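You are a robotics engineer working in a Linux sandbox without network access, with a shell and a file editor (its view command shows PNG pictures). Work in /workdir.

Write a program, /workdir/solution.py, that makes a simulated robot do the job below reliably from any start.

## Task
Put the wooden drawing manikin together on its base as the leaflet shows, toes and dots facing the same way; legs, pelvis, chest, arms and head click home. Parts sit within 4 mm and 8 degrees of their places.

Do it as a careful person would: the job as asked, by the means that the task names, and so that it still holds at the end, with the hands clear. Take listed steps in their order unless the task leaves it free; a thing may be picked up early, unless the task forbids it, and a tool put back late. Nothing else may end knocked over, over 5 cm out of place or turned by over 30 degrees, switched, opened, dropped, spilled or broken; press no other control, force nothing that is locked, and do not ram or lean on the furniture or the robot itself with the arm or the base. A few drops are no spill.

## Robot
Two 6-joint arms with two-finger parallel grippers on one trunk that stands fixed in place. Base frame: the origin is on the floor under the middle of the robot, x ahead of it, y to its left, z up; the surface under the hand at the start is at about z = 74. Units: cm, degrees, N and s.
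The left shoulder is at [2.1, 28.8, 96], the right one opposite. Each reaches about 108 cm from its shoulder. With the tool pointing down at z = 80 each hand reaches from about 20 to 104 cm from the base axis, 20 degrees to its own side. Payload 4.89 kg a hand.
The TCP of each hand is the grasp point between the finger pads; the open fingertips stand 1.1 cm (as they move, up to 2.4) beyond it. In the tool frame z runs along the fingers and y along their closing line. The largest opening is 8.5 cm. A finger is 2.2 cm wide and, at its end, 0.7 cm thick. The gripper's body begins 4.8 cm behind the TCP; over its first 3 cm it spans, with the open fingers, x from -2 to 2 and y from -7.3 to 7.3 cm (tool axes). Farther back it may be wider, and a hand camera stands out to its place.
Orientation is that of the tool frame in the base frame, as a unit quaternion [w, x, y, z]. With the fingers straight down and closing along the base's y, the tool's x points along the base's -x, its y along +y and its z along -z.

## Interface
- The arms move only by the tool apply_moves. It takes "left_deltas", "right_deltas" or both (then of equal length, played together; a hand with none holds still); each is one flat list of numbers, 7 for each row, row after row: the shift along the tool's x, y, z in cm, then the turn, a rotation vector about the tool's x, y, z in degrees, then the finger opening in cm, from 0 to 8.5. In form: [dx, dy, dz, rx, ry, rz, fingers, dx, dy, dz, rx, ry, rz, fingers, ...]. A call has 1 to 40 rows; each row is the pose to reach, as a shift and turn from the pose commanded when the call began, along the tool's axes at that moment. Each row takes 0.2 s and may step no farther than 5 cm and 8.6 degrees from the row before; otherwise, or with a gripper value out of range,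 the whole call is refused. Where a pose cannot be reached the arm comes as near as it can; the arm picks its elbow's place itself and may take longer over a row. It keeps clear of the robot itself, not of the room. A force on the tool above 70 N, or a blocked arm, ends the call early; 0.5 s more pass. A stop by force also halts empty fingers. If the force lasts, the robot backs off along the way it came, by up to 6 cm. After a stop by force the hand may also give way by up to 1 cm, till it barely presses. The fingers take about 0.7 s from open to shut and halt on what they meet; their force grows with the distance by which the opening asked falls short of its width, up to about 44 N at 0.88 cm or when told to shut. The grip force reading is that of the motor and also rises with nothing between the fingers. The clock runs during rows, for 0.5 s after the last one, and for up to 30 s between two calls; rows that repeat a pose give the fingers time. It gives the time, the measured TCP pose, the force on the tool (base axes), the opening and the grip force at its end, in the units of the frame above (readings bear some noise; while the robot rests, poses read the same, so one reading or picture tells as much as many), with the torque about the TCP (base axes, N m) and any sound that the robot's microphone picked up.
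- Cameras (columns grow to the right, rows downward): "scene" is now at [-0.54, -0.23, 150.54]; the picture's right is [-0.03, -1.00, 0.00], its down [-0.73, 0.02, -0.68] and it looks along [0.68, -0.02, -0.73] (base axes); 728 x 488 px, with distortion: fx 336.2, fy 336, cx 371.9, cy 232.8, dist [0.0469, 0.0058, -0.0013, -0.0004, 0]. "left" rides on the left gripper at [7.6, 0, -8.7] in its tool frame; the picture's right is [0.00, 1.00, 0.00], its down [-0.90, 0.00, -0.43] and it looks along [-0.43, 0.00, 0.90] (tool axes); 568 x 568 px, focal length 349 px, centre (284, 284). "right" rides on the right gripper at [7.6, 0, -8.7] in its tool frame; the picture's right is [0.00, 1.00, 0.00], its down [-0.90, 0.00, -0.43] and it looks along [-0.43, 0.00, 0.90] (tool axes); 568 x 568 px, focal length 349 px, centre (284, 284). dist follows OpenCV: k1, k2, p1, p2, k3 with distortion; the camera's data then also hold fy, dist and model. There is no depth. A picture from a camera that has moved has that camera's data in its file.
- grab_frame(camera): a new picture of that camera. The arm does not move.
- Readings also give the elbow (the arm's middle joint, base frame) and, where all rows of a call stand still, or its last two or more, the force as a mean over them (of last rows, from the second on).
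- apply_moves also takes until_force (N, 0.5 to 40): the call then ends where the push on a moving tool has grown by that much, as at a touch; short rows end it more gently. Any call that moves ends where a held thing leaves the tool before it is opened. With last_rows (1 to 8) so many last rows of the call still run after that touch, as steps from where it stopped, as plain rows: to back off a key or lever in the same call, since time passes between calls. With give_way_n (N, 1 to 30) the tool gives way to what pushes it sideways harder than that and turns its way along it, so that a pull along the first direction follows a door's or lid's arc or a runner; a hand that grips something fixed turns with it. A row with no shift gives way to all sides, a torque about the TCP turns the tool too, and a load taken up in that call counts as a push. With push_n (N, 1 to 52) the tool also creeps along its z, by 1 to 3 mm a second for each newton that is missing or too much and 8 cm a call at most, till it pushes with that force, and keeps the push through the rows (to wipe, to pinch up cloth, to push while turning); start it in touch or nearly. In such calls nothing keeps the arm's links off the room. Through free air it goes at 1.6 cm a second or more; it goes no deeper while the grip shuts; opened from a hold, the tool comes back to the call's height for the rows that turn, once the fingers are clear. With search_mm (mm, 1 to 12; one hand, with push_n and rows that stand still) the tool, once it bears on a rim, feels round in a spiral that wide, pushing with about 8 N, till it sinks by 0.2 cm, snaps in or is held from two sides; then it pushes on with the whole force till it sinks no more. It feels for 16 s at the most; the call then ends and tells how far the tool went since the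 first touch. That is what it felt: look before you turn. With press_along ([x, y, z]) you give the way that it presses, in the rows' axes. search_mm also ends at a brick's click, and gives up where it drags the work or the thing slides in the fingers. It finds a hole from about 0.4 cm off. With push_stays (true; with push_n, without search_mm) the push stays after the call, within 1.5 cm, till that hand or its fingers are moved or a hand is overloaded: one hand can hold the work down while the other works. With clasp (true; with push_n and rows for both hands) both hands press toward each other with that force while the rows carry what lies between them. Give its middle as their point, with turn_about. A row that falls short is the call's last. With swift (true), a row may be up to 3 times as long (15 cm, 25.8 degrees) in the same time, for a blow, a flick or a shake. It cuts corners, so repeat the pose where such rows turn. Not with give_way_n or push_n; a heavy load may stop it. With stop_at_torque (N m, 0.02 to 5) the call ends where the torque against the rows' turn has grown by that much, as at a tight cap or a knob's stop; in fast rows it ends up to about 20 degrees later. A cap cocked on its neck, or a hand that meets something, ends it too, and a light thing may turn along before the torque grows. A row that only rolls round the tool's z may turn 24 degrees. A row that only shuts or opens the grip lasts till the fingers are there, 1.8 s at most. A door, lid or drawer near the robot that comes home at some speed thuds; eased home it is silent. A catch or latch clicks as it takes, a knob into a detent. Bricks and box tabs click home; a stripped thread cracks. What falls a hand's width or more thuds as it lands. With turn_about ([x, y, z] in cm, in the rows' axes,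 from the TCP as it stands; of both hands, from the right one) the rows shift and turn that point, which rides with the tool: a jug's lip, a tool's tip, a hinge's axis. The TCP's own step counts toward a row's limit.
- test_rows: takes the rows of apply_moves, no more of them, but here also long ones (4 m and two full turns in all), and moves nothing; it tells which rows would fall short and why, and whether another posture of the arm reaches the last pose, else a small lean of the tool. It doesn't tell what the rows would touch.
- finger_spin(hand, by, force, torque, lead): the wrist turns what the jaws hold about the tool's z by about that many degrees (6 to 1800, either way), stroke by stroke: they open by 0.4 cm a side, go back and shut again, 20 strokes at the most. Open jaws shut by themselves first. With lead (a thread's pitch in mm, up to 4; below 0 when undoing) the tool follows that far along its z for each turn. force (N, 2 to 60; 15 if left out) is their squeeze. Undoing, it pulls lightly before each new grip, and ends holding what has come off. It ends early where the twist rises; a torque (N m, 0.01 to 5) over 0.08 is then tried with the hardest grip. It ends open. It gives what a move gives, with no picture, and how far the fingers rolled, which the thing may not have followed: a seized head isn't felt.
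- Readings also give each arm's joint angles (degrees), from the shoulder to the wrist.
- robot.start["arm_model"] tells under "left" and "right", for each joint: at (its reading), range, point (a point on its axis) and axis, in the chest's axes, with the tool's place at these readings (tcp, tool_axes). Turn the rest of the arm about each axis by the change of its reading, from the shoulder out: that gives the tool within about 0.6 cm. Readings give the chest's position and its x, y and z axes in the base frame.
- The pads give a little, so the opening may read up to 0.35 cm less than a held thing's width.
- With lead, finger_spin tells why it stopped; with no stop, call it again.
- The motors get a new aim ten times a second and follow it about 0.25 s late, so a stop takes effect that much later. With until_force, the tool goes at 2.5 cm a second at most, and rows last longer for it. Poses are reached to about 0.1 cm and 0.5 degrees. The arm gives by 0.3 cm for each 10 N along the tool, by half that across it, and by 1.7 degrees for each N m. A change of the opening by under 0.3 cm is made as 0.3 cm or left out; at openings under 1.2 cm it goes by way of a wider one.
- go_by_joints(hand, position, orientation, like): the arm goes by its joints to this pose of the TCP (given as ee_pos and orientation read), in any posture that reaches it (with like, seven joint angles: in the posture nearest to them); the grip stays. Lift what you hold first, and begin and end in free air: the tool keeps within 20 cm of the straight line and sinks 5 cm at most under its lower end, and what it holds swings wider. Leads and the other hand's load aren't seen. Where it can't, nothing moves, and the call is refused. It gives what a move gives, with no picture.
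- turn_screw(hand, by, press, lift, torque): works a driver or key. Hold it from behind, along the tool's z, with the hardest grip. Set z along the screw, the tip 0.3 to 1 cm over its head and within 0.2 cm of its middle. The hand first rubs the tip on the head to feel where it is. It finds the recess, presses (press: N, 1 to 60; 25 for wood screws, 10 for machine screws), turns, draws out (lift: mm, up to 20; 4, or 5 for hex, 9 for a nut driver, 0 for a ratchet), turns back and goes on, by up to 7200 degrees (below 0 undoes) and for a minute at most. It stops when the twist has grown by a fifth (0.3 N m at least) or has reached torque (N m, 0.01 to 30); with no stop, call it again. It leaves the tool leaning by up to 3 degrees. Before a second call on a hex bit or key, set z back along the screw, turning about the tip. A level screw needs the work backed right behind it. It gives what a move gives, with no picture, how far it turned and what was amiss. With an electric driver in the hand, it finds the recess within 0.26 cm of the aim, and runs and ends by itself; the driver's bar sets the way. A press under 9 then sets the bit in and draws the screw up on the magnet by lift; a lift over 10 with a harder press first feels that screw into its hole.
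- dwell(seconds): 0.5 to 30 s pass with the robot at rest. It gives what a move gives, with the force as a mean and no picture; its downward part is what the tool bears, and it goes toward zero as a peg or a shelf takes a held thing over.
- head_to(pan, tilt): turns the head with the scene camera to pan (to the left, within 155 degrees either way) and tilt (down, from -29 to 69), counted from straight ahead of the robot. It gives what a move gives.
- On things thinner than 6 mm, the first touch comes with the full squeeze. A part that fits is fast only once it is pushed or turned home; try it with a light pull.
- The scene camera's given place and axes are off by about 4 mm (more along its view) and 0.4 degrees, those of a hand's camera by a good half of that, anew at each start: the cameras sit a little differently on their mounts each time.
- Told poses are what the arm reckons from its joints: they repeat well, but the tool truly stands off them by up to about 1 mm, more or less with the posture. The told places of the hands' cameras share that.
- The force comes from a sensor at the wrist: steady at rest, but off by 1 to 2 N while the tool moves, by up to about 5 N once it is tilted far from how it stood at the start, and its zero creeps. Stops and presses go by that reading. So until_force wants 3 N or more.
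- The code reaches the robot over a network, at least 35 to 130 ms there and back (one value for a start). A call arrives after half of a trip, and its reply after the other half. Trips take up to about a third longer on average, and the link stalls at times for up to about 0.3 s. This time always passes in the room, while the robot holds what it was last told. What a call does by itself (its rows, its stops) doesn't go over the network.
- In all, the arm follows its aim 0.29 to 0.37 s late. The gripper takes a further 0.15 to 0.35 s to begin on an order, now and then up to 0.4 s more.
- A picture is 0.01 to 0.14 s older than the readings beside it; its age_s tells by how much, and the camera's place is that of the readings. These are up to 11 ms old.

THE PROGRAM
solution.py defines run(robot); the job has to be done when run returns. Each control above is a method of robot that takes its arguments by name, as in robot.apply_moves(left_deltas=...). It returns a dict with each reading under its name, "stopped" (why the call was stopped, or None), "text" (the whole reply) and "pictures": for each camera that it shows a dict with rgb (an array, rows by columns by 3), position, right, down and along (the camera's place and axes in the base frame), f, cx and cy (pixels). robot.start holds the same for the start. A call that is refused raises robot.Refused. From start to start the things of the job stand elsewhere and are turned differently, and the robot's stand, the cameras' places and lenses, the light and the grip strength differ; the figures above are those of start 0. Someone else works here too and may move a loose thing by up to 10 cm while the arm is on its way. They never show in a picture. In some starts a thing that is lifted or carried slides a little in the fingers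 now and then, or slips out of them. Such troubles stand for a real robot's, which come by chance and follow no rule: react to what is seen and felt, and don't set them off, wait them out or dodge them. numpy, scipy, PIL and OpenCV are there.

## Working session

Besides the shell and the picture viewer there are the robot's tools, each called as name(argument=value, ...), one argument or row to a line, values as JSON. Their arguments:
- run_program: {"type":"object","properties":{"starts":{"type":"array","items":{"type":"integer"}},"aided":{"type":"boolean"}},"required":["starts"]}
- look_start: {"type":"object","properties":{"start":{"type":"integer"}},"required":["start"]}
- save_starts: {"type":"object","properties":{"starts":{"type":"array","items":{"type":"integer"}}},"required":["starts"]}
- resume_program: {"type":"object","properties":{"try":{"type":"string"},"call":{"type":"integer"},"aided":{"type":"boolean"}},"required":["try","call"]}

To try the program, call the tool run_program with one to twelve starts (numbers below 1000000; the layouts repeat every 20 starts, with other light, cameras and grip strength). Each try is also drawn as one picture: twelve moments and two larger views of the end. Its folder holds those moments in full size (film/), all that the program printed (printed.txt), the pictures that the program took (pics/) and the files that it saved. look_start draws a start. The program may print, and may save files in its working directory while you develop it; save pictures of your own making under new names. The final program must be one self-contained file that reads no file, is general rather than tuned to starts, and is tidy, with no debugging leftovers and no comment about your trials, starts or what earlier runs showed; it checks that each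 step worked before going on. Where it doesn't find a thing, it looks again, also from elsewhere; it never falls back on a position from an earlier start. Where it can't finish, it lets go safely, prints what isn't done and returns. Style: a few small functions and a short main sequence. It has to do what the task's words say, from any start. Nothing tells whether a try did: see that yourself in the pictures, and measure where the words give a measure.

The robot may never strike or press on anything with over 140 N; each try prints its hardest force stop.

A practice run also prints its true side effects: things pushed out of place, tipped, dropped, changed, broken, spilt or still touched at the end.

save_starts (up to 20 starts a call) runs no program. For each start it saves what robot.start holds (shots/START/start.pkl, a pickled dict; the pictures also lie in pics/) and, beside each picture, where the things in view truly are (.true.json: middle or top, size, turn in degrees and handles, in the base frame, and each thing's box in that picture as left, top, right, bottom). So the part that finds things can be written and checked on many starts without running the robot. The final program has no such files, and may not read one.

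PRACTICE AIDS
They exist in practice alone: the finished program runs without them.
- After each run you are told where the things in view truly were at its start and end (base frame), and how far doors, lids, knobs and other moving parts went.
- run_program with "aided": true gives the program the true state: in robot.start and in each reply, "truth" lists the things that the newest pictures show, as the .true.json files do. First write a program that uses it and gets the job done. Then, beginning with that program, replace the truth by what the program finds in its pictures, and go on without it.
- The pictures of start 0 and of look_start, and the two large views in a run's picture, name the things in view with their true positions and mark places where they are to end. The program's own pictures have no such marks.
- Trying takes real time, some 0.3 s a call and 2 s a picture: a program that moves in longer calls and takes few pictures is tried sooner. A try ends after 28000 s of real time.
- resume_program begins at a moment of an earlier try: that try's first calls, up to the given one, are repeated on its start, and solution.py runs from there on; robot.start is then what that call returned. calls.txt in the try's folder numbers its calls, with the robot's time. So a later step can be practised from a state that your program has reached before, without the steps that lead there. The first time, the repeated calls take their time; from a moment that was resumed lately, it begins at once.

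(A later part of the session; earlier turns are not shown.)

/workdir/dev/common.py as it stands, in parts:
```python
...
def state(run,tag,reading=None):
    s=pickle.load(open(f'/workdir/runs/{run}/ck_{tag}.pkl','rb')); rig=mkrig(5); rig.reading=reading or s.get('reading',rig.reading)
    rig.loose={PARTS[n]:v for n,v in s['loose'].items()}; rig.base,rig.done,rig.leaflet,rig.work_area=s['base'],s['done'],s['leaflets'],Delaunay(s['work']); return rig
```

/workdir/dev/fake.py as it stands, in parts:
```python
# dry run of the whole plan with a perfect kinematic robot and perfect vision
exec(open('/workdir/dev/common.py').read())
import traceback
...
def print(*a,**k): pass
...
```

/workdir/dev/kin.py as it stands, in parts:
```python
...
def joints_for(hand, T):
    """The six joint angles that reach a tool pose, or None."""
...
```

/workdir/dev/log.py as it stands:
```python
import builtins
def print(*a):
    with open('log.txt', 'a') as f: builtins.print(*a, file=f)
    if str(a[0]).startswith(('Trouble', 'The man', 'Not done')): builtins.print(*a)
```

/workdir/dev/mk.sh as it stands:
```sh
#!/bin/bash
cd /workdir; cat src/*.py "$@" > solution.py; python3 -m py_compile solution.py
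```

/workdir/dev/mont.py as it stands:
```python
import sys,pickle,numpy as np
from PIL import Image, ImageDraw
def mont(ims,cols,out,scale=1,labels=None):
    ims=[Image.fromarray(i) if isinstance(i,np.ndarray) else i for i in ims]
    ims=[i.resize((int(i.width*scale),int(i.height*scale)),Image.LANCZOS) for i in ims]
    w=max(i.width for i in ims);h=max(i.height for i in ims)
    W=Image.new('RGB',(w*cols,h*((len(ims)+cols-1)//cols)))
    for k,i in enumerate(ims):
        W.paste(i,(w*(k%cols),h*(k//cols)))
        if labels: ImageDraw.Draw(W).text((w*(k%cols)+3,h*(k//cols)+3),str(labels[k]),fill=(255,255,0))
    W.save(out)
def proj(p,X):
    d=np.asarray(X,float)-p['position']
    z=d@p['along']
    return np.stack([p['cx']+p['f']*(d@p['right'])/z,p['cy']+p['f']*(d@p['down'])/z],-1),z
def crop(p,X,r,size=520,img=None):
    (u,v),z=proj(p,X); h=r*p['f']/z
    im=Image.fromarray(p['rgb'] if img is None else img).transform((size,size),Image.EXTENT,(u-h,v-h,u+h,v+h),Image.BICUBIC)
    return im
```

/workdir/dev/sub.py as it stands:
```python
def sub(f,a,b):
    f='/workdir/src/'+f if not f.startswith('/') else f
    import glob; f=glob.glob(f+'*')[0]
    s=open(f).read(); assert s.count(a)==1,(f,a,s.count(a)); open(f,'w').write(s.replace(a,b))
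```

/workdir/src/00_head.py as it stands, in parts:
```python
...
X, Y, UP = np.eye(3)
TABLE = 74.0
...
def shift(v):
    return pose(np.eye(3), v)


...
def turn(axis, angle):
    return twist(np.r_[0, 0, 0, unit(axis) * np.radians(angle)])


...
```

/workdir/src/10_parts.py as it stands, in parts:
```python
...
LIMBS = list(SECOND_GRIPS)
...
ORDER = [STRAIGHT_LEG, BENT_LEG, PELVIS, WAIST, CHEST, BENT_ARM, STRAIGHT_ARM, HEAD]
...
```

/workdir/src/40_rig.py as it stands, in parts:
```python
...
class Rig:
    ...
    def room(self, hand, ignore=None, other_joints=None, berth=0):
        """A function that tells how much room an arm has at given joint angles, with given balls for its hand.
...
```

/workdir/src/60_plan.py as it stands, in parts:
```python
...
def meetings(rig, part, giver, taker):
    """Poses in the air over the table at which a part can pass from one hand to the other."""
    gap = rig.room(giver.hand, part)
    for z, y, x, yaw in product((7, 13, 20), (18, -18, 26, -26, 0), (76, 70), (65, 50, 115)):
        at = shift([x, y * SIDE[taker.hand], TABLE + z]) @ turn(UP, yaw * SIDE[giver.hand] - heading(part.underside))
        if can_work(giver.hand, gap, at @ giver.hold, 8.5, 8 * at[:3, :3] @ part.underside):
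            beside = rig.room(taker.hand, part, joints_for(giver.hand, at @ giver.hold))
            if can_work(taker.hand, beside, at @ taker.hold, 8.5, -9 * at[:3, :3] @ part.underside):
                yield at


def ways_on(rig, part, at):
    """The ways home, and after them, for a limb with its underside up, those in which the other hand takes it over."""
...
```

View /workdir/pics/m.png

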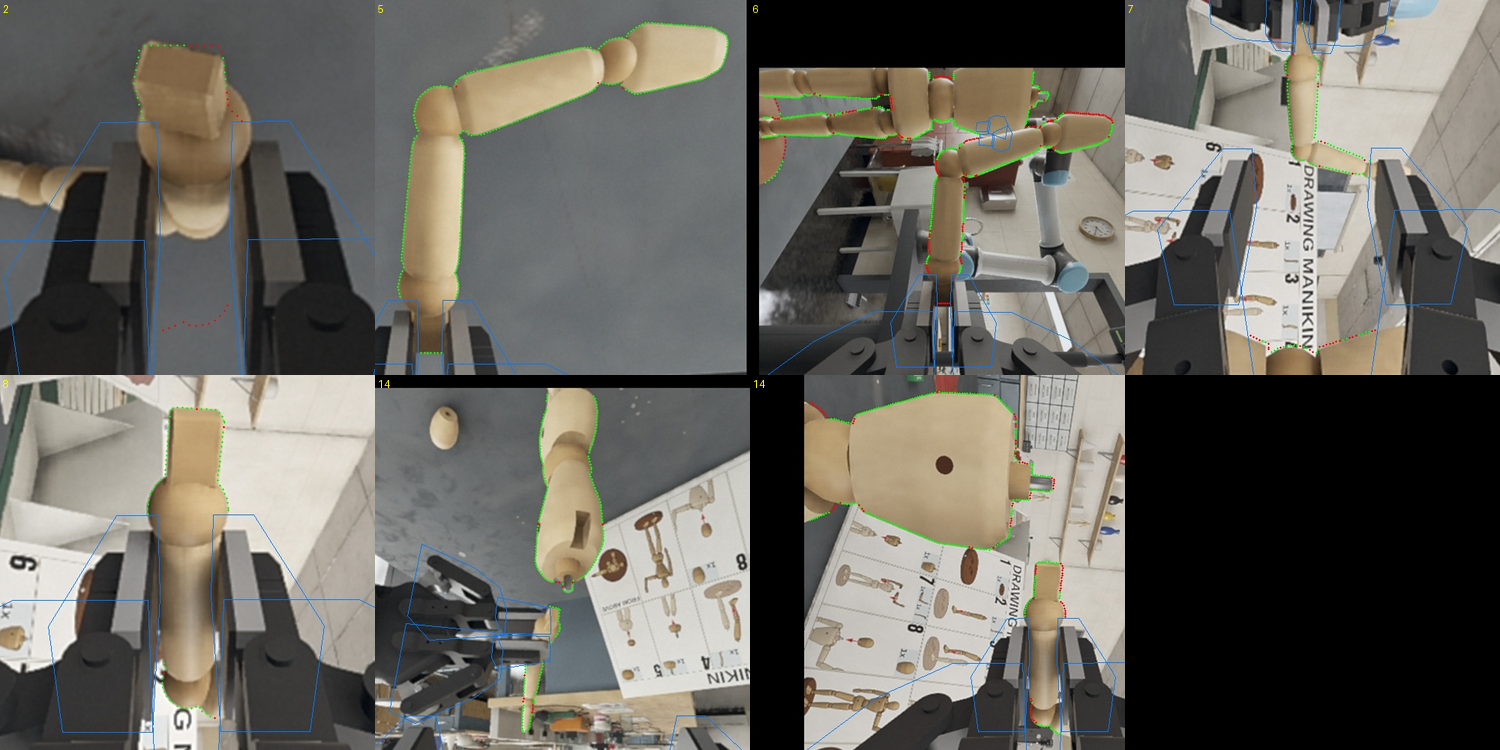

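```bash
cd /workdir && python3 - <<'EOF'
exec(open('dev/sub.py').read())
sub('60','gap = rig.room(giver.hand, part)\n','gap = rig.room(giver.hand, part, berth=3)\n')
sub('60','joints_for(giver.hand, at @ giver.hold))\n','joints_for(giver.hand, at @ giver.hold), berth=3)\n')
EOF
cat > dev/t17.py <<'EOF'
exec(open('/workdir/dev/common.py').read())
rig=state('039_start62','chest')
for bx,by in ((73,3),(78,3),(74,8),(73,-2),(68,3)):
  rig.base=shift([bx,by,TABLE])@turn(UP,-22); out=[]
  for part in LIMBS:
    rig.done=ORDER.index(part); rig.loose={}; t=time.time()
    at=shift([78,-22,TABLE])@part.rests[1]
    ws=list(islice((w for w in ways_on(rig,part,at) if w.taker),3))
    out.append(part.name+' '+' '.join('%s%.0f%s'%(w.hand[0],np.degrees(np.arcsin((at@w.hold)[2,0])),w.meeting[:3,3].astype(int)) for w in ws[::2])+' %.0fs'%(time.time()-t))
  print(bx,by,' | '.join(out),flush=True)
EOF
python3 dev/t17.py
```

```text
73 3 straight leg l0[ 76 -18  87] l-0[70 18 81] 0s | bent leg l0[ 76 -18  81] l-0[ 70 -18  81] 0s | straight arm l0[ 70 -18  94] l5[70 26 94] 0s | bent arm l-0[70 26 94] l-5[ 70 -18  94] 0s
78 3 straight leg l0[ 76 -18  87] l-0[70 18 81] 0s | bent leg l0[ 76 -18  81] l-0[ 76 -18  81] 0s | straight arm l-0[70 18 94] l-5[ 70 -26  94] 0s | bent arm l-0[70 18 94] l-5[70 18 94] 0s
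74 8 straight leg l0[ 76 -18  87] l-0[70 18 81] 0s | bent leg l0[ 76 -18  81] l-0[ 76 -18  81] 0s | straight arm l0[ 70 -18  94] l5[ 70 -18  94] 0s | bent arm l-0[70 26 94] l-5[70 26 94] 0s
73 -2 straight leg l0[ 76 -18  87] l-0[70 18 81] 0s | bent leg l0[ 70 -18  81] l-0[ 70 -18  81] 0s | straight arm l0[ 70 -26  94] l5[70 26 94] 0s | bent arm l-0[70 18 94] l-5[70 18 94] 0s
68 3 straight leg l0[ 76 -18  87] l-0[70 18 81] 0s | bent leg l0[ 70 -18  81] l-0[70 26 81] 0s | straight arm l-15[ 70 -18  94] l-25[ 70 -18  94] 2s | bent arm l-5[ 70 -18  94] l-15[ 70 -18  94] 2s
```

```bash
cd /workdir && dev/mk.sh dev/dbg.py dev/log.py && tail -3 solution.py | cut -c1-80
```

```text
def print(*a):
    with open('log.txt', 'a') as f: builtins.print(*a, file=f)
    if str(a[0]).startswith(('Trouble', 'The man', 'Not done')): builtins.print(
```

run_program(
  starts=[100,101,102,103,104,105,106,107,108,109],
)

```text
start 100: the program ran to its end; ended at 1368 s after 630 calls; force stops 0; side effects: none; picture: runs/044_start100/film.png
truly, at the start (base frame, cm): manikin base middle [63.1, -8.2, 74.9], turned -161.0 degrees; waist ball middle [90.1, 18.0, 74.9], turned -12.0 degrees; straight leg middle [59.8, -27.9, 75.1], turned -92.0 degrees; bent leg middle [63.8, 14.6, 75.1], turned -106.0 degrees; pelvis block middle [76.9, -19.1, 75.1], turned -11.0 degrees; chest block middle [85.5, 2.9, 75.7], turned -131.0 degrees; straight arm middle [78.1, 15.9, 74.7], turned -107.0 degrees; bent arm middle [69.8, -34.8, 74.6], turned -110.0 degrees; manikin head middle [84.0, -32.1, 75.4], turned -139.0 degrees
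truly, at the end (base frame, cm): manikin base middle [73.0, 2.9, 74.9], turned -23.0 degrees; waist ball middle [73.4, 3.8, 93.7], turned -70.0 degrees; straight leg middle [74.3, 2.4, 83.0], turned -23.0 degrees; bent leg middle [71.2, 2.2, 83.0], turned -22.0 degrees; pelvis block middle [73.4, 3.8, 92.9], turned -24.0 degrees; chest block middle [73.4, 3.8, 98.4], turned -24.0 degrees; straight arm middle [70.1, 5.3, 93.9], turned -23.0 degrees; bent arm middle [79.1, 1.4, 102.4], turned -23.0 degrees; manikin head middle [73.4, 3.9, 103.1], turned -129.0 degrees; crayon box middle [68.0, 58.5, 74.8], turned 7.0 degrees; red mailer right inner wall middle [68.7, 67.6, 74.1], turned to 0.0 degrees (shut 90.0, open 0.0); red mailer right front ear middle [61.1, 74.3, 74.1], turned to -0.0 degrees (shut 90.0, open 0.0); red mailer right wall top middle [68.7, 70.5, 74.1], turned to -0.0 degrees (shut 90.0, open 0.0); nib box middle [79.0, 58.0, 74.8], turned -100.0 degrees; red mailer right outer wall middle [68.7, 73.5, 74.1], turned to -0.0 degrees (shut 90.0, open 0.0)
truly, parts that move: red mailer right inner wall turns from 90 (shut) to 0 (open) degrees: 0 at the start, 0 to 0 on the way, 0 at the end; red mailer right front ear turns from 90 (shut) to 0 (open) degrees: -0 at the start, -0 to -0 on the way, -0 at the end; red mailer right wall top turns from 90 (shut) to 0 (open) degrees: -0 at the start, -0 to -0 on the way, -0 at the end; red mailer right outer wall turns from 90 (shut) to 0 (open) degrees: -0 at the start, -0 to -0 on the way, -0 at the end; red mailer right back ear turns from 90 (shut) to 0 (open) degrees: 0 at the start, 0 to 0 on the way, 0 at the end
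Trouble: the straight leg is no longer in the fingers
Trouble: the bent leg has shifted in the fingers
Trouble: the bent arm is no longer in the fingers
The manikin is together.

start 101: the program ran to its end; ended at 905 s after 432 calls; force stops 0; side effects: none; picture: runs/044_start101/film.png
truly, at the start (base frame, cm): manikin base middle [97.2, -5.0, 74.9], turned 74.0 degrees; waist ball middle [69.2, 9.6, 74.9], turned -158.0 degrees; straight leg middle [73.2, -24.6, 75.1], turned -72.0 degrees; bent leg middle [72.2, 28.0, 75.1], turned -99.0 degrees; pelvis block middle [79.3, -8.2, 75.1], turned 60.0 degrees; chest block middle [86.1, 15.2, 75.7], turned -37.0 degrees; straight arm middle [88.7, 36.0, 74.7], turned -83.0 degrees; bent arm middle [85.2, -21.2, 74.6], turned -81.0 degrees; manikin head middle [70.5, -6.7, 75.4], turned -15.0 degrees
truly, at the end (base frame, cm): manikin base middle [77.7, 2.8, 74.9], turned -23.0 degrees; waist ball middle [78.1, 3.7, 93.7], turned -111.0 degrees; straight leg middle [79.0, 2.2, 83.0], turned -23.0 degrees; bent leg middle [75.9, 2.0, 83.0], turned -22.0 degrees; pelvis block middle [78.1, 3.7, 92.9], turned -24.0 degrees; chest block middle [78.1, 3.7, 98.4], turned -23.0 degrees; straight arm middle [74.8, 5.1, 93.9], turned -23.0 degrees; bent arm middle [83.8, 1.3, 102.4], turned -24.0 degrees; manikin head middle [78.1, 3.7, 103.1], turned 52.0 degrees
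The manikin is together.

start 102: the program ran to its end; ended at 1139 s after 537 calls; force stops 0; side effects: none; picture: runs/044_start102/film.png
truly, at the start (base frame, cm): manikin base middle [71.7, 4.3, 74.9], turned -72.0 degrees; waist ball middle [87.7, 10.3, 74.9], turned 54.0 degrees; straight leg middle [68.7, -20.2, 75.1], turned -110.0 degrees; bent leg middle [67.3, 25.0, 75.1], turned -99.0 degrees; pelvis block middle [92.6, -15.4, 75.1], turned -180.0 degrees; chest block middle [86.6, -1.9, 75.7], turned 178.0 degrees; straight arm middle [84.8, 29.8, 74.7], turned -105.0 degrees; bent arm middle [82.9, -27.7, 74.6], turned -51.0 degrees; manikin head middle [82.8, -11.7, 75.4], turned 113.0 degrees; crayon box middle [73.0, 68.5, 74.8], turned 7.0 degrees; nib box middle [84.0, 68.0, 74.8], turned -100.0 degrees
truly, at the end (base frame, cm): manikin base middle [72.9, 2.9, 74.9], turned -22.0 degrees; waist ball middle [73.3, 3.9, 93.7], turned 106.0 degrees; straight leg middle [74.2, 2.4, 83.0], turned -22.0 degrees; bent leg middle [71.1, 2.1, 83.0], turned -21.0 degrees; pelvis block middle [73.3, 3.8, 92.9], turned -22.0 degrees; chest block middle [73.3, 3.8, 98.4], turned -22.0 degrees; straight arm middle [70.0, 5.2, 93.9], turned -21.0 degrees; bent arm middle [79.0, 1.5, 102.4], turned -22.0 degrees; manikin head middle [73.3, 3.8, 103.2], turned -127.0 degrees; crayon box middle [73.0, 68.5, 74.8], turned 7.0 degrees
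Trouble: the pelvis is no longer in the fingers
Trouble: the pelvis is no longer in the fingers
The manikin is together.

start 103: the program ran to its end; ended at 1047 s after 506 calls; force stops 0; side effects: none; picture: runs/044_start103/film.png
truly, at the start (base frame, cm): manikin base middle [67.6, 7.5, 74.9], turned -77.0 degrees; waist ball middle [76.6, 38.2, 74.9], turned 11.0 degrees; straight leg middle [65.0, -14.7, 75.1], turned -92.0 degrees; bent leg middle [64.4, 29.9, 75.1], turned -101.0 degrees; pelvis block middle [90.3, -0.1, 75.1], turned 153.0 degrees; chest block middle [90.9, 18.6, 75.7], turned 177.0 degrees; straight arm middle [84.0, 32.6, 74.7], turned -92.0 degrees; bent arm middle [76.0, -22.0, 74.6], turned -105.0 degrees; manikin head middle [88.7, 6.3, 75.4], turned -84.0 degrees
truly, at the end (base frame, cm): manikin base middle [72.9, 2.9, 74.9], turned -22.0 degrees; waist ball middle [73.3, 3.8, 93.7], turned -121.0 degrees; straight leg middle [74.2, 2.3, 83.0], turned -23.0 degrees; bent leg middle [71.0, 2.1, 83.0], turned -22.0 degrees; pelvis block middle [73.3, 3.8, 92.9], turned -23.0 degrees; chest block middle [73.3, 3.8, 98.4], turned -21.0 degrees; straight arm middle [69.9, 5.1, 93.9], turned -21.0 degrees; bent arm middle [79.0, 1.6, 102.4], turned -22.0 degrees; manikin head middle [73.3, 3.9, 103.1], turned 55.0 degrees; crayon box middle [68.0, 73.5, 74.8], turned 7.0 degrees
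truly, parts that move: red mailer right inner wall turns from 90 (shut) to 0 (open) degrees: 0 at the start, 0 to 0 on the way, 0 at the end
Trouble: the waist ball is no longer in the fingers
The manikin is together.

start 104: the program ran to its end; ended at 841 s after 407 calls; force stops 0; side effects: none; picture: runs/044_start104/film.png
truly, at the start (base frame, cm): manikin base middle [76.8, 5.1, 74.9], turned -163.0 degrees; waist ball middle [63.9, 39.8, 74.9], turned -110.0 degrees; straight leg middle [65.2, -23.6, 75.1], turned -90.0 degrees; bent leg middle [66.6, 26.1, 75.1], turned -97.0 degrees; pelvis block middle [94.5, -10.4, 75.1], turned -101.0 degrees; chest block middle [90.8, 15.2, 75.7], turned -148.0 degrees; straight arm middle [88.5, 35.4, 74.7], turned -59.0 degrees; bent arm middle [77.8, -24.1, 74.6], turned -48.0 degrees; manikin head middle [76.0, -36.3, 75.4], turned 87.0 degrees
truly, at the end (base frame, cm): manikin base middle [73.0, 3.1, 74.9], turned -22.0 degrees; waist ball middle [73.4, 4.0, 93.7], turned -61.0 degrees; straight leg middle [74.3, 2.6, 83.0], turned -22.0 degrees; bent leg middle [71.2, 2.4, 83.0], turned -21.0 degrees; pelvis block middle [73.4, 4.1, 92.9], turned -20.0 degrees; chest block middle [73.4, 4.1, 98.4], turned -22.0 degrees; straight arm middle [70.1, 5.3, 93.9], turned -18.0 degrees; bent arm middle [79.2, 1.8, 102.4], turned -21.0 degrees; manikin head middle [73.4, 4.1, 103.1], turned -127.0 degrees; crayon box middle [73.0, 68.5, 74.8], turned 7.0 degrees
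truly, parts that move: red mailer right inner wall turns from 90 (shut) to 0 (open) degrees: 0 at the start, 0 to 0 on the way, 0 at the end; red mailer right wall top turns from 90 (shut) to 0 (open) degrees: -0 at the start, -0 to -0 on the way, -0 at the end
The manikin is together.

start 105: the program ran to its end; ended at 857 s after 410 calls; force stops 0; side effects: none; picture: runs/044_start105/film.png
truly, at the start (base frame, cm): manikin base middle [70.4, -1.5, 74.9], turned 162.0 degrees; waist ball middle [89.0, -18.6, 74.9], turned -89.0 degrees; straight leg middle [59.4, -24.5, 75.1], turned -89.0 degrees; bent leg middle [66.2, 24.2, 75.1], turned -88.0 degrees; pelvis block middle [79.3, -16.0, 75.1], turned 147.0 degrees; chest block middle [87.4, 16.6, 75.7], turned 127.0 degrees; straight arm middle [85.6, 25.8, 74.7], turned -88.0 degrees; bent arm middle [67.3, -22.2, 74.6], turned -88.0 degrees; manikin head middle [86.3, -3.2, 75.4], turned -158.0 degrees
truly, at the end (base frame, cm): manikin base middle [73.1, 3.1, 74.9], turned -22.0 degrees; waist ball middle [73.4, 4.0, 93.7], turned -40.0 degrees; straight leg middle [74.3, 2.5, 83.0], turned -22.0 degrees; bent leg middle [71.2, 2.3, 83.0], turned -22.0 degrees; pelvis block middle [73.4, 4.0, 92.9], turned -22.0 degrees; chest block middle [73.4, 4.0, 98.4], turned -22.0 degrees; straight arm middle [70.1, 5.3, 93.9], turned -20.0 degrees; bent arm middle [79.1, 1.6, 102.4], turned -23.0 degrees; manikin head middle [73.5, 4.0, 103.1], turned 55.0 degrees; crayon box middle [68.0, 63.5, 74.8], turned 7.0 degrees; red mailer right inner wall middle [68.7, 72.6, 74.1], turned to 0.0 degrees (shut 90.0, open 0.0); nib box middle [79.0, 63.0, 74.8], turned -100.0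 degrees; red mailer right front ear middle [61.1, 79.3, 74.1], turned to -0.0 degrees (shut 90.0, open 0.0); red mailer right wall top middle [68.7, 75.5, 74.1], turned to -0.0 degrees (shut 90.0, open 0.0)
truly, parts that move: red mailer right inner wall turns from 90 (shut) to 0 (open) degrees: 0 at the start, 0 to 0 on the way, 0 at the end; red mailer right front ear turns from 90 (shut) to 0 (open) degrees: -0 at the start, -0 to -0 on the way, -0 at the end; red mailer right wall top turns from 90 (shut) to 0 (open) degrees: -0 at the start, -0 to -0 on the way, -0 at the end
The manikin is together.

start 106: the program ran to its end; ended at 1206 s after 587 calls; force stops 0; side effects: none; picture: runs/044_start106/film.png
truly, at the start (base frame, cm): manikin base middle [77.1, 9.3, 74.9], turned 178.0 degrees; waist ball middle [75.6, 22.3, 74.9], turned -8.0 degrees; straight leg middle [61.9, -23.4, 75.1], turned -94.0 degrees; bent leg middle [64.8, 22.3, 75.1], turned -84.0 degrees; pelvis block middle [76.3, -6.6, 75.1], turned 82.0 degrees; chest block middle [63.6, 41.2, 75.7], turned 138.0 degrees; straight arm middle [77.8, 37.9, 74.7], turned -114.0 degrees; bent arm middle [83.7, -23.6, 74.6], turned -91.0 degrees; manikin head middle [64.0, 0.6, 75.4], turned -50.0 degrees; leaflet middle [105.5, 14.6, 87.3], turned -78.0 degrees
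truly, at the end (base frame, cm): manikin base middle [73.7, 6.7, 74.9], turned -29.0 degrees; waist ball middle [74.1, 7.6, 93.7], turned -13.0 degrees; straight leg middle [74.9, 6.0, 83.0], turned -28.0 degrees; bent leg middle [71.7, 6.2, 83.0], turned -28.0 degrees; pelvis block middle [74.2, 7.6, 92.9], turned -29.0 degrees; chest block middle [74.2, 7.6, 98.4], turned -29.0 degrees; straight arm middle [71.6, 9.1, 94.0], turned -31.0 degrees; bent arm middle [79.6, 4.7, 102.4], turned -29.0 degrees; manikin head middle [64.0, 0.6, 75.4], turned -50.0 degrees; crayon box middle [68.0, 68.5, 74.8], turned 7.0 degrees
truly, parts that move: red mailer right inner wall turns from 90 (shut) to 0 (open) degrees: 0 at the start, 0 to 0 on the way, 0 at the end; red mailer right wall top turns from 90 (shut) to 0 (open) degrees: -0 at the start, -0 to -0 on the way, -0 at the end; red mailer right outer wall turns from 90 (shut) to 0 (open) degrees: -0 at the start, -0 to -0 on the way, -0 at the end; red mailer right front ear turns from 90 (shut) to 0 (open) degrees: -0 at the start, -0 to -0 on the way, -0 at the end; red mailer right back ear turns from 90 (shut) to 0 (open) degrees: 0 at the start, 0 to 0 on the way, 0 at the end
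Trouble: the fingers missed the straight arm
Trouble: the straight arm has not been seen
Trouble: the straight arm has not been seen
Trouble: the straight arm has not been seen
Trouble: the straight arm has not been seen
Not done: the straight arm is not on; the head is not on

start 107: the program ran to its end; ended at 1059 s after 512 calls; force stops 0; side effects: none; picture: runs/044_start107/film.png
truly, at the start (base frame, cm): manikin base middle [76.3, -3.6, 74.9], turned 13.0 degrees; waist ball middle [69.9, -18.4, 74.9], turned -5.0 degrees; straight leg middle [59.4, -27.2, 75.1], turned -92.0 degrees; bent leg middle [62.8, 15.9, 75.1], turned -95.0 degrees; pelvis block middle [62.4, -4.5, 75.1], turned -47.0 degrees; chest block middle [90.5, -3.8, 75.7], turned 54.0 degrees; straight arm middle [81.7, 21.6, 74.7], turned -93.0 degrees; bent arm middle [68.5, -32.6, 74.6], turned -70.0 degrees; manikin head middle [86.2, -15.2, 75.4], turned 121.0 degrees
truly, at the end (base frame, cm): manikin base middle [73.0, 3.1, 74.9], turned -22.0 degrees; waist ball middle [73.3, 4.1, 93.7], turned -50.0 degrees; straight leg middle [74.3, 2.6, 83.0], turned -21.0 degrees; bent leg middle [71.1, 2.4, 83.0], turned -21.0 degrees; pelvis block middle [73.3, 4.1, 92.9], turned -21.0 degrees; chest block middle [73.3, 4.1, 98.4], turned -22.0 degrees; straight arm middle [70.0, 5.5, 93.9], turned -25.0 degrees; bent arm middle [79.1, 1.8, 102.4], turned -22.0 degrees; manikin head middle [73.4, 4.1, 103.1], turned -127.0 degrees; crayon box middle [68.0, 63.5, 74.8], turned 7.0 degrees; red mailer right inner wall middle [68.7, 72.6, 74.1], turned to 0.0 degrees (shut 90.0, open 0.0); nib box middle [79.0, 63.0, 74.8], turned -100.0 degrees; red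 mailer right front ear middle [61.0, 79.3, 74.1], turned to -0.0 degrees (shut 90.0, open 0.0); red mailer right wall top middle [68.7, 75.5, 74.1], turned to -0.0 degrees (shut 90.0, open 0.0)
truly, parts that move: red mailer right inner wall turns from 90 (shut) to 0 (open) degrees: 0 at the start, 0 to 0 on the way, 0 at the end; red mailer right front ear turns from 90 (shut) to 0 (open) degrees: -0 at the start, -0 to -0 on the way, -0 at the end; red mailer right wall top turns from 90 (shut) to 0 (open) degrees: -0 at the start, -0 to -0 on the way, -0 at the end
Trouble: the chest is not where it was
The manikin is together.

start 108: the program ran to its end; ended at 1086 s after 489 calls; force stops 0; side effects: none; picture: runs/044_start108/film.png
truly, at the start (base frame, cm): manikin base middle [81.2, -16.7, 74.9], turned -134.0 degrees; waist ball middle [62.3, -0.9, 74.9], turned 112.0 degrees; straight leg middle [68.1, -40.1, 75.1], turned -53.0 degrees; bent leg middle [69.0, 15.3, 75.1], turned -97.0 degrees; pelvis block middle [98.8, -7.9, 75.1], turned 42.0 degrees; chest block middle [82.5, 8.6, 75.7], turned -63.0 degrees; straight arm middle [87.5, 19.0, 74.7], turned -73.0 degrees; bent arm middle [89.7, -42.0, 74.6], turned -104.0 degrees; manikin head middle [65.8, -23.1, 75.4], turned 127.0 degrees
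truly, at the end (base frame, cm): manikin base middle [73.8, -1.1, 74.9], turned -22.0 degrees; waist ball middle [74.2, -0.1, 93.7], turned -79.0 degrees; straight leg middle [75.1, -1.6, 83.0], turned -22.0 degrees; bent leg middle [72.0, -1.9, 83.0], turned -21.0 degrees; pelvis block middle [74.2, -0.2, 92.9], turned -24.0 degrees; chest block middle [74.2, -0.2, 98.4], turned -23.0 degrees; straight arm middle [70.9, 1.2, 93.9], turned -23.0 degrees; bent arm middle [79.9, -2.5, 102.4], turned -22.0 degrees; manikin head middle [74.2, -0.1, 103.2], turned -128.0 degrees; crayon box middle [73.0, 53.5, 74.8], turned 7.0 degrees; red mailer right front ear middle [66.1, 69.3, 74.1], turned to -0.0 degrees (shut 90.0, open 0.0); red mailer right inner wall middle [73.7, 62.6, 74.1], turned to 0.0 degrees (shut 90.0, open 0.0); red mailer right wall top middle [73.7, 65.5, 74.1], turned to -0.0 degrees (shut 90.0, open 0.0); red mailer right outer wall middle [73.7, 68.5, 74.1], turned to -0.0 degrees (shut 90.0, open 0.0)
truly, parts that move: red mailer right inner wall turns from 90 (shut) to 0 (open) degrees: 0 at the start, 0 to 0 on the way, 0 at the end; red mailer right wall top turns from 90 (shut) to 0 (open) degrees: -0 at the start, -0 to -0 on the way, -0 at the end; red mailer right front ear turns from 90 (shut) to 0 (open) degrees: -0 at the start, -0 to -0 on the way, -0 at the end; red mailer right outer wall turns from 90 (shut) to 0 (open) degrees: -0 at the start, -0 to -0 on the way, -0 at the end; red mailer right back ear turns from 90 (shut) to 0 (open) degrees: 0 at the start, 0 to 0 on the way, 0 at the end
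Trouble: the base is not where it was
The manikin is together.

start 109: the program ran to its end; ended at 847 s after 403 calls; force stops 0; side effects: none; picture: runs/044_start109/film.png
truly, at the start (base frame, cm): manikin base middle [69.3, 8.7, 74.9], turned 79.0 degrees; waist ball middle [62.9, -4.4, 74.9], turned 153.0 degrees; straight leg middle [64.9, -18.7, 75.1], turned -101.0 degrees; bent leg middle [62.0, 27.4, 75.1], turned -99.0 degrees; pelvis block middle [89.5, -19.0, 75.1], turned 52.0 degrees; chest block middle [74.0, 50.1, 75.7], turned -50.0 degrees; straight arm middle [75.7, 27.8, 74.7], turned -91.0 degrees; bent arm middle [78.2, -22.1, 74.6], turned -94.0 degrees; manikin head middle [82.3, 14.7, 75.4], turned 81.0 degrees
truly, at the end (base frame, cm): manikin base middle [73.0, 3.2, 74.9], turned -22.0 degrees; waist ball middle [73.4, 4.2, 93.7], turned 126.0 degrees; straight leg middle [74.3, 2.7, 83.0], turned -22.0 degrees; bent leg middle [71.1, 2.4, 83.0], turned -22.0 degrees; pelvis block middle [73.4, 4.1, 92.9], turned -22.0 degrees; chest block middle [73.4, 4.1, 98.4], turned -22.0 degrees; straight arm middle [70.0, 5.5, 93.9], turned -22.0 degrees; bent arm middle [79.1, 1.9, 102.4], turned -22.0 degrees; manikin head middle [73.4, 4.2, 103.2], turned 55.0 degrees; crayon box middle [68.0, 73.5, 74.8], turned 7.0 degrees
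truly, parts that move: red mailer right inner wall turns from 90 (shut) to 0 (open) degrees: 0 at the start, 0 to 0 on the way, 0 at the end; red mailer right wall top turns from 90 (shut) to 0 (open) degrees: -0 at the start, -0 to -0 on the way, -0 at the end; red mailer right back ear turns from 90 (shut) to 0 (open) degrees: 0 at the start, 0 to 0 on the way, 0 at the end; red mailer right outer wall turns from 90 (shut) to 0 (open) degrees: -0 at the start, -0 to -0 on the way, -0 at the end
The manikin is together.
```

```bash
cd /workdir; python3 dev/sum.py 044
```

```text
044_start100 | SL !the straight leg is no longer i | SL slip22 t.11 S20/-.22 | BL slip31 m31=0.31 !the bent leg has shifted in the | BL slip36 t.10 S17/-.19 | P t.91 t.90 slip56 t.12 S12/-.14 | WB t.04 | C t.17 S13/-.12 | BA !the bent arm is no longer in th | BA t.10 S10/-.17 | SA t.11 S20/-.28 | H slip90 t.82 t.74 S14/-.73 grip 32.3
044_start101 | SL t.11 S15/-.16 | BL slip17 slip20 t.49 t.06 S15/-.23 | P t.10 S9/-.13 | WB t.00 | C t.12 S15/-.11 | BA t.10 S8/-.17 | SA t.14 S10/-.22 | H t.76 S11/-.72 grip 31.8
044_start102 | SL t.10 S10/-.12 | BL slip17 t.14 S14/-.21 | P !the pelvis is no longer in the | P !the pelvis is no longer in the | P t.13 S13/-.14 | WB slip52 slip53 slip54 slip57 t.00 | C t.13 S15/-.13 | BA t.11 S17/-.18 | SA slip75 slip77 t.17 S17/-.25 | H t.62 S8/-.51 grip 34.3
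044_start103 | SL slip8 slip9 t.12 S12/-.14 | BL slip14 t.12 S10/-.15 | P t.22 S16/-.18 | WB slip45 !the waist ball is no longer in | WB t.02 | C t.19 S14/-.16 | BA t.12 S13/-.22 | SA slip69 slip70 slip71 t.17 S18/-.29 | H t.77 S13/-.74 grip 39.5
044_start104 | SL t.08 S10/-.12 | BL t.14 S7/-.14 | P t.11 S14/-.12 | WB slip36 t.02 | C t.14 S13/-.12 | BA t.17 S16/-.27 | SA t.19 S23/-.48 | H slip62 slip63 t.72 S12/-.70 grip 36.5
044_start105 | SL t.10 S12/-.14 | BL t.55 t.10 S16/-.27 | P t.11 S9/-.12 | WB t.01 | C t.13 S13/-.12 | BA t.13 S17/-.18 | SA t.18 S13/-.24 | H t.69 S11/-.62 grip 35.8
044_start106 | SL t.10 S15/-.14 | BL slip16 m16=0.43 slip17 t.10 S13/-.18 | P t.12 S15/-.14 | WB t-.01 | C t.18 S16/-.13 | BA t.08 S16/-.21 | SA t.16 !the fingers missed the straight | SA !the straight arm has not been s | SA !the straight arm has not been s | SA !the straight arm has not been s | SA !the straight arm has not been s grip 31.4
044_start107 | SL t.10 S20/-.22 | BL t.62 t.51 t.56 t.11 S12/-.17 | P t.78 t.09 S18/-.12 | WB t.02 | C !the chest is not where it was | C t.15 S13/-.13 | BA t.11 S17/-.16 | SA t1.41 t1.32 slip67 t.19 S10/-.22 | H t.97 t.97 t.83 t.74 S15/-.68 grip 38.7
044_start108 !the base is not where it was | SL t.09 S9/-.15 | BL t.52 t.10 S13/-.15 | P t.14 S13/-.18 | WB slip44 slip45 t-.02 | C t.15 S17/-.18 | BA t.12 S18/-.20 | SA t.14 S14/-.22 | H t.63 S9/-.50 grip 38.5
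044_start109 | SL t.12 S11/-.15 | BL slip17 t.12 S12/-.15 | P t.14 S16/-.14 | WB t.05 | C t.16 S14/-.16 | BA t.12 S10/-.15 | SA t.16 S14/-.23 | H t.59 S11/-.49 grip 33.9
```

```bash
cd /workdir && ls && ls src dev && wc -l src/* && ls runs | tail -20
```

```text
__pycache__
dev
pics
runs
shots
solution.py
src
start0
dev:
common.py
dbg.py
drop.py
e1.py
e2.py
e3.py
e4.py
e5.py
fake.py
final.py
kin.py
layouts.py
lib0.py
lib1.py
log.py
mk.sh
mont.py
ms.py
offs.py
probe.py
resume.py
shape.pkl
shapefit.py
shapefit2.py
skip.py
src_034
sub.py
sum.py
t1.py
t10.py
t11.py
t12.py
t13.py
t14.py
t15.py
t16.py
t17.py
t2.py
t3.py
t4.py
t5.py
t6.py
t7.py
t8.py
t9.py
x1.py
zoom.py

src:
00_head.py
10_parts.py
20_arms.py
30_vision.py
40_rig.py
50_find.py
60_plan.py
70_steps.py
   82 src/00_head.py
  126 src/10_parts.py
   71 src/20_arms.py
  188 src/30_vision.py
  185 src/40_rig.py
  118 src/50_find.py
  171 src/60_plan.py
  478 src/70_steps.py
 1419 total
037_start60
037_start85
038_start60
038_start85
039_start62
039_start85
040_start62
041_start62
042_start62
043_start62
044_start100
044_start101
044_start102
044_start103
044_start104
044_start105
044_start106
044_start107
044_start108
044_start109
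```

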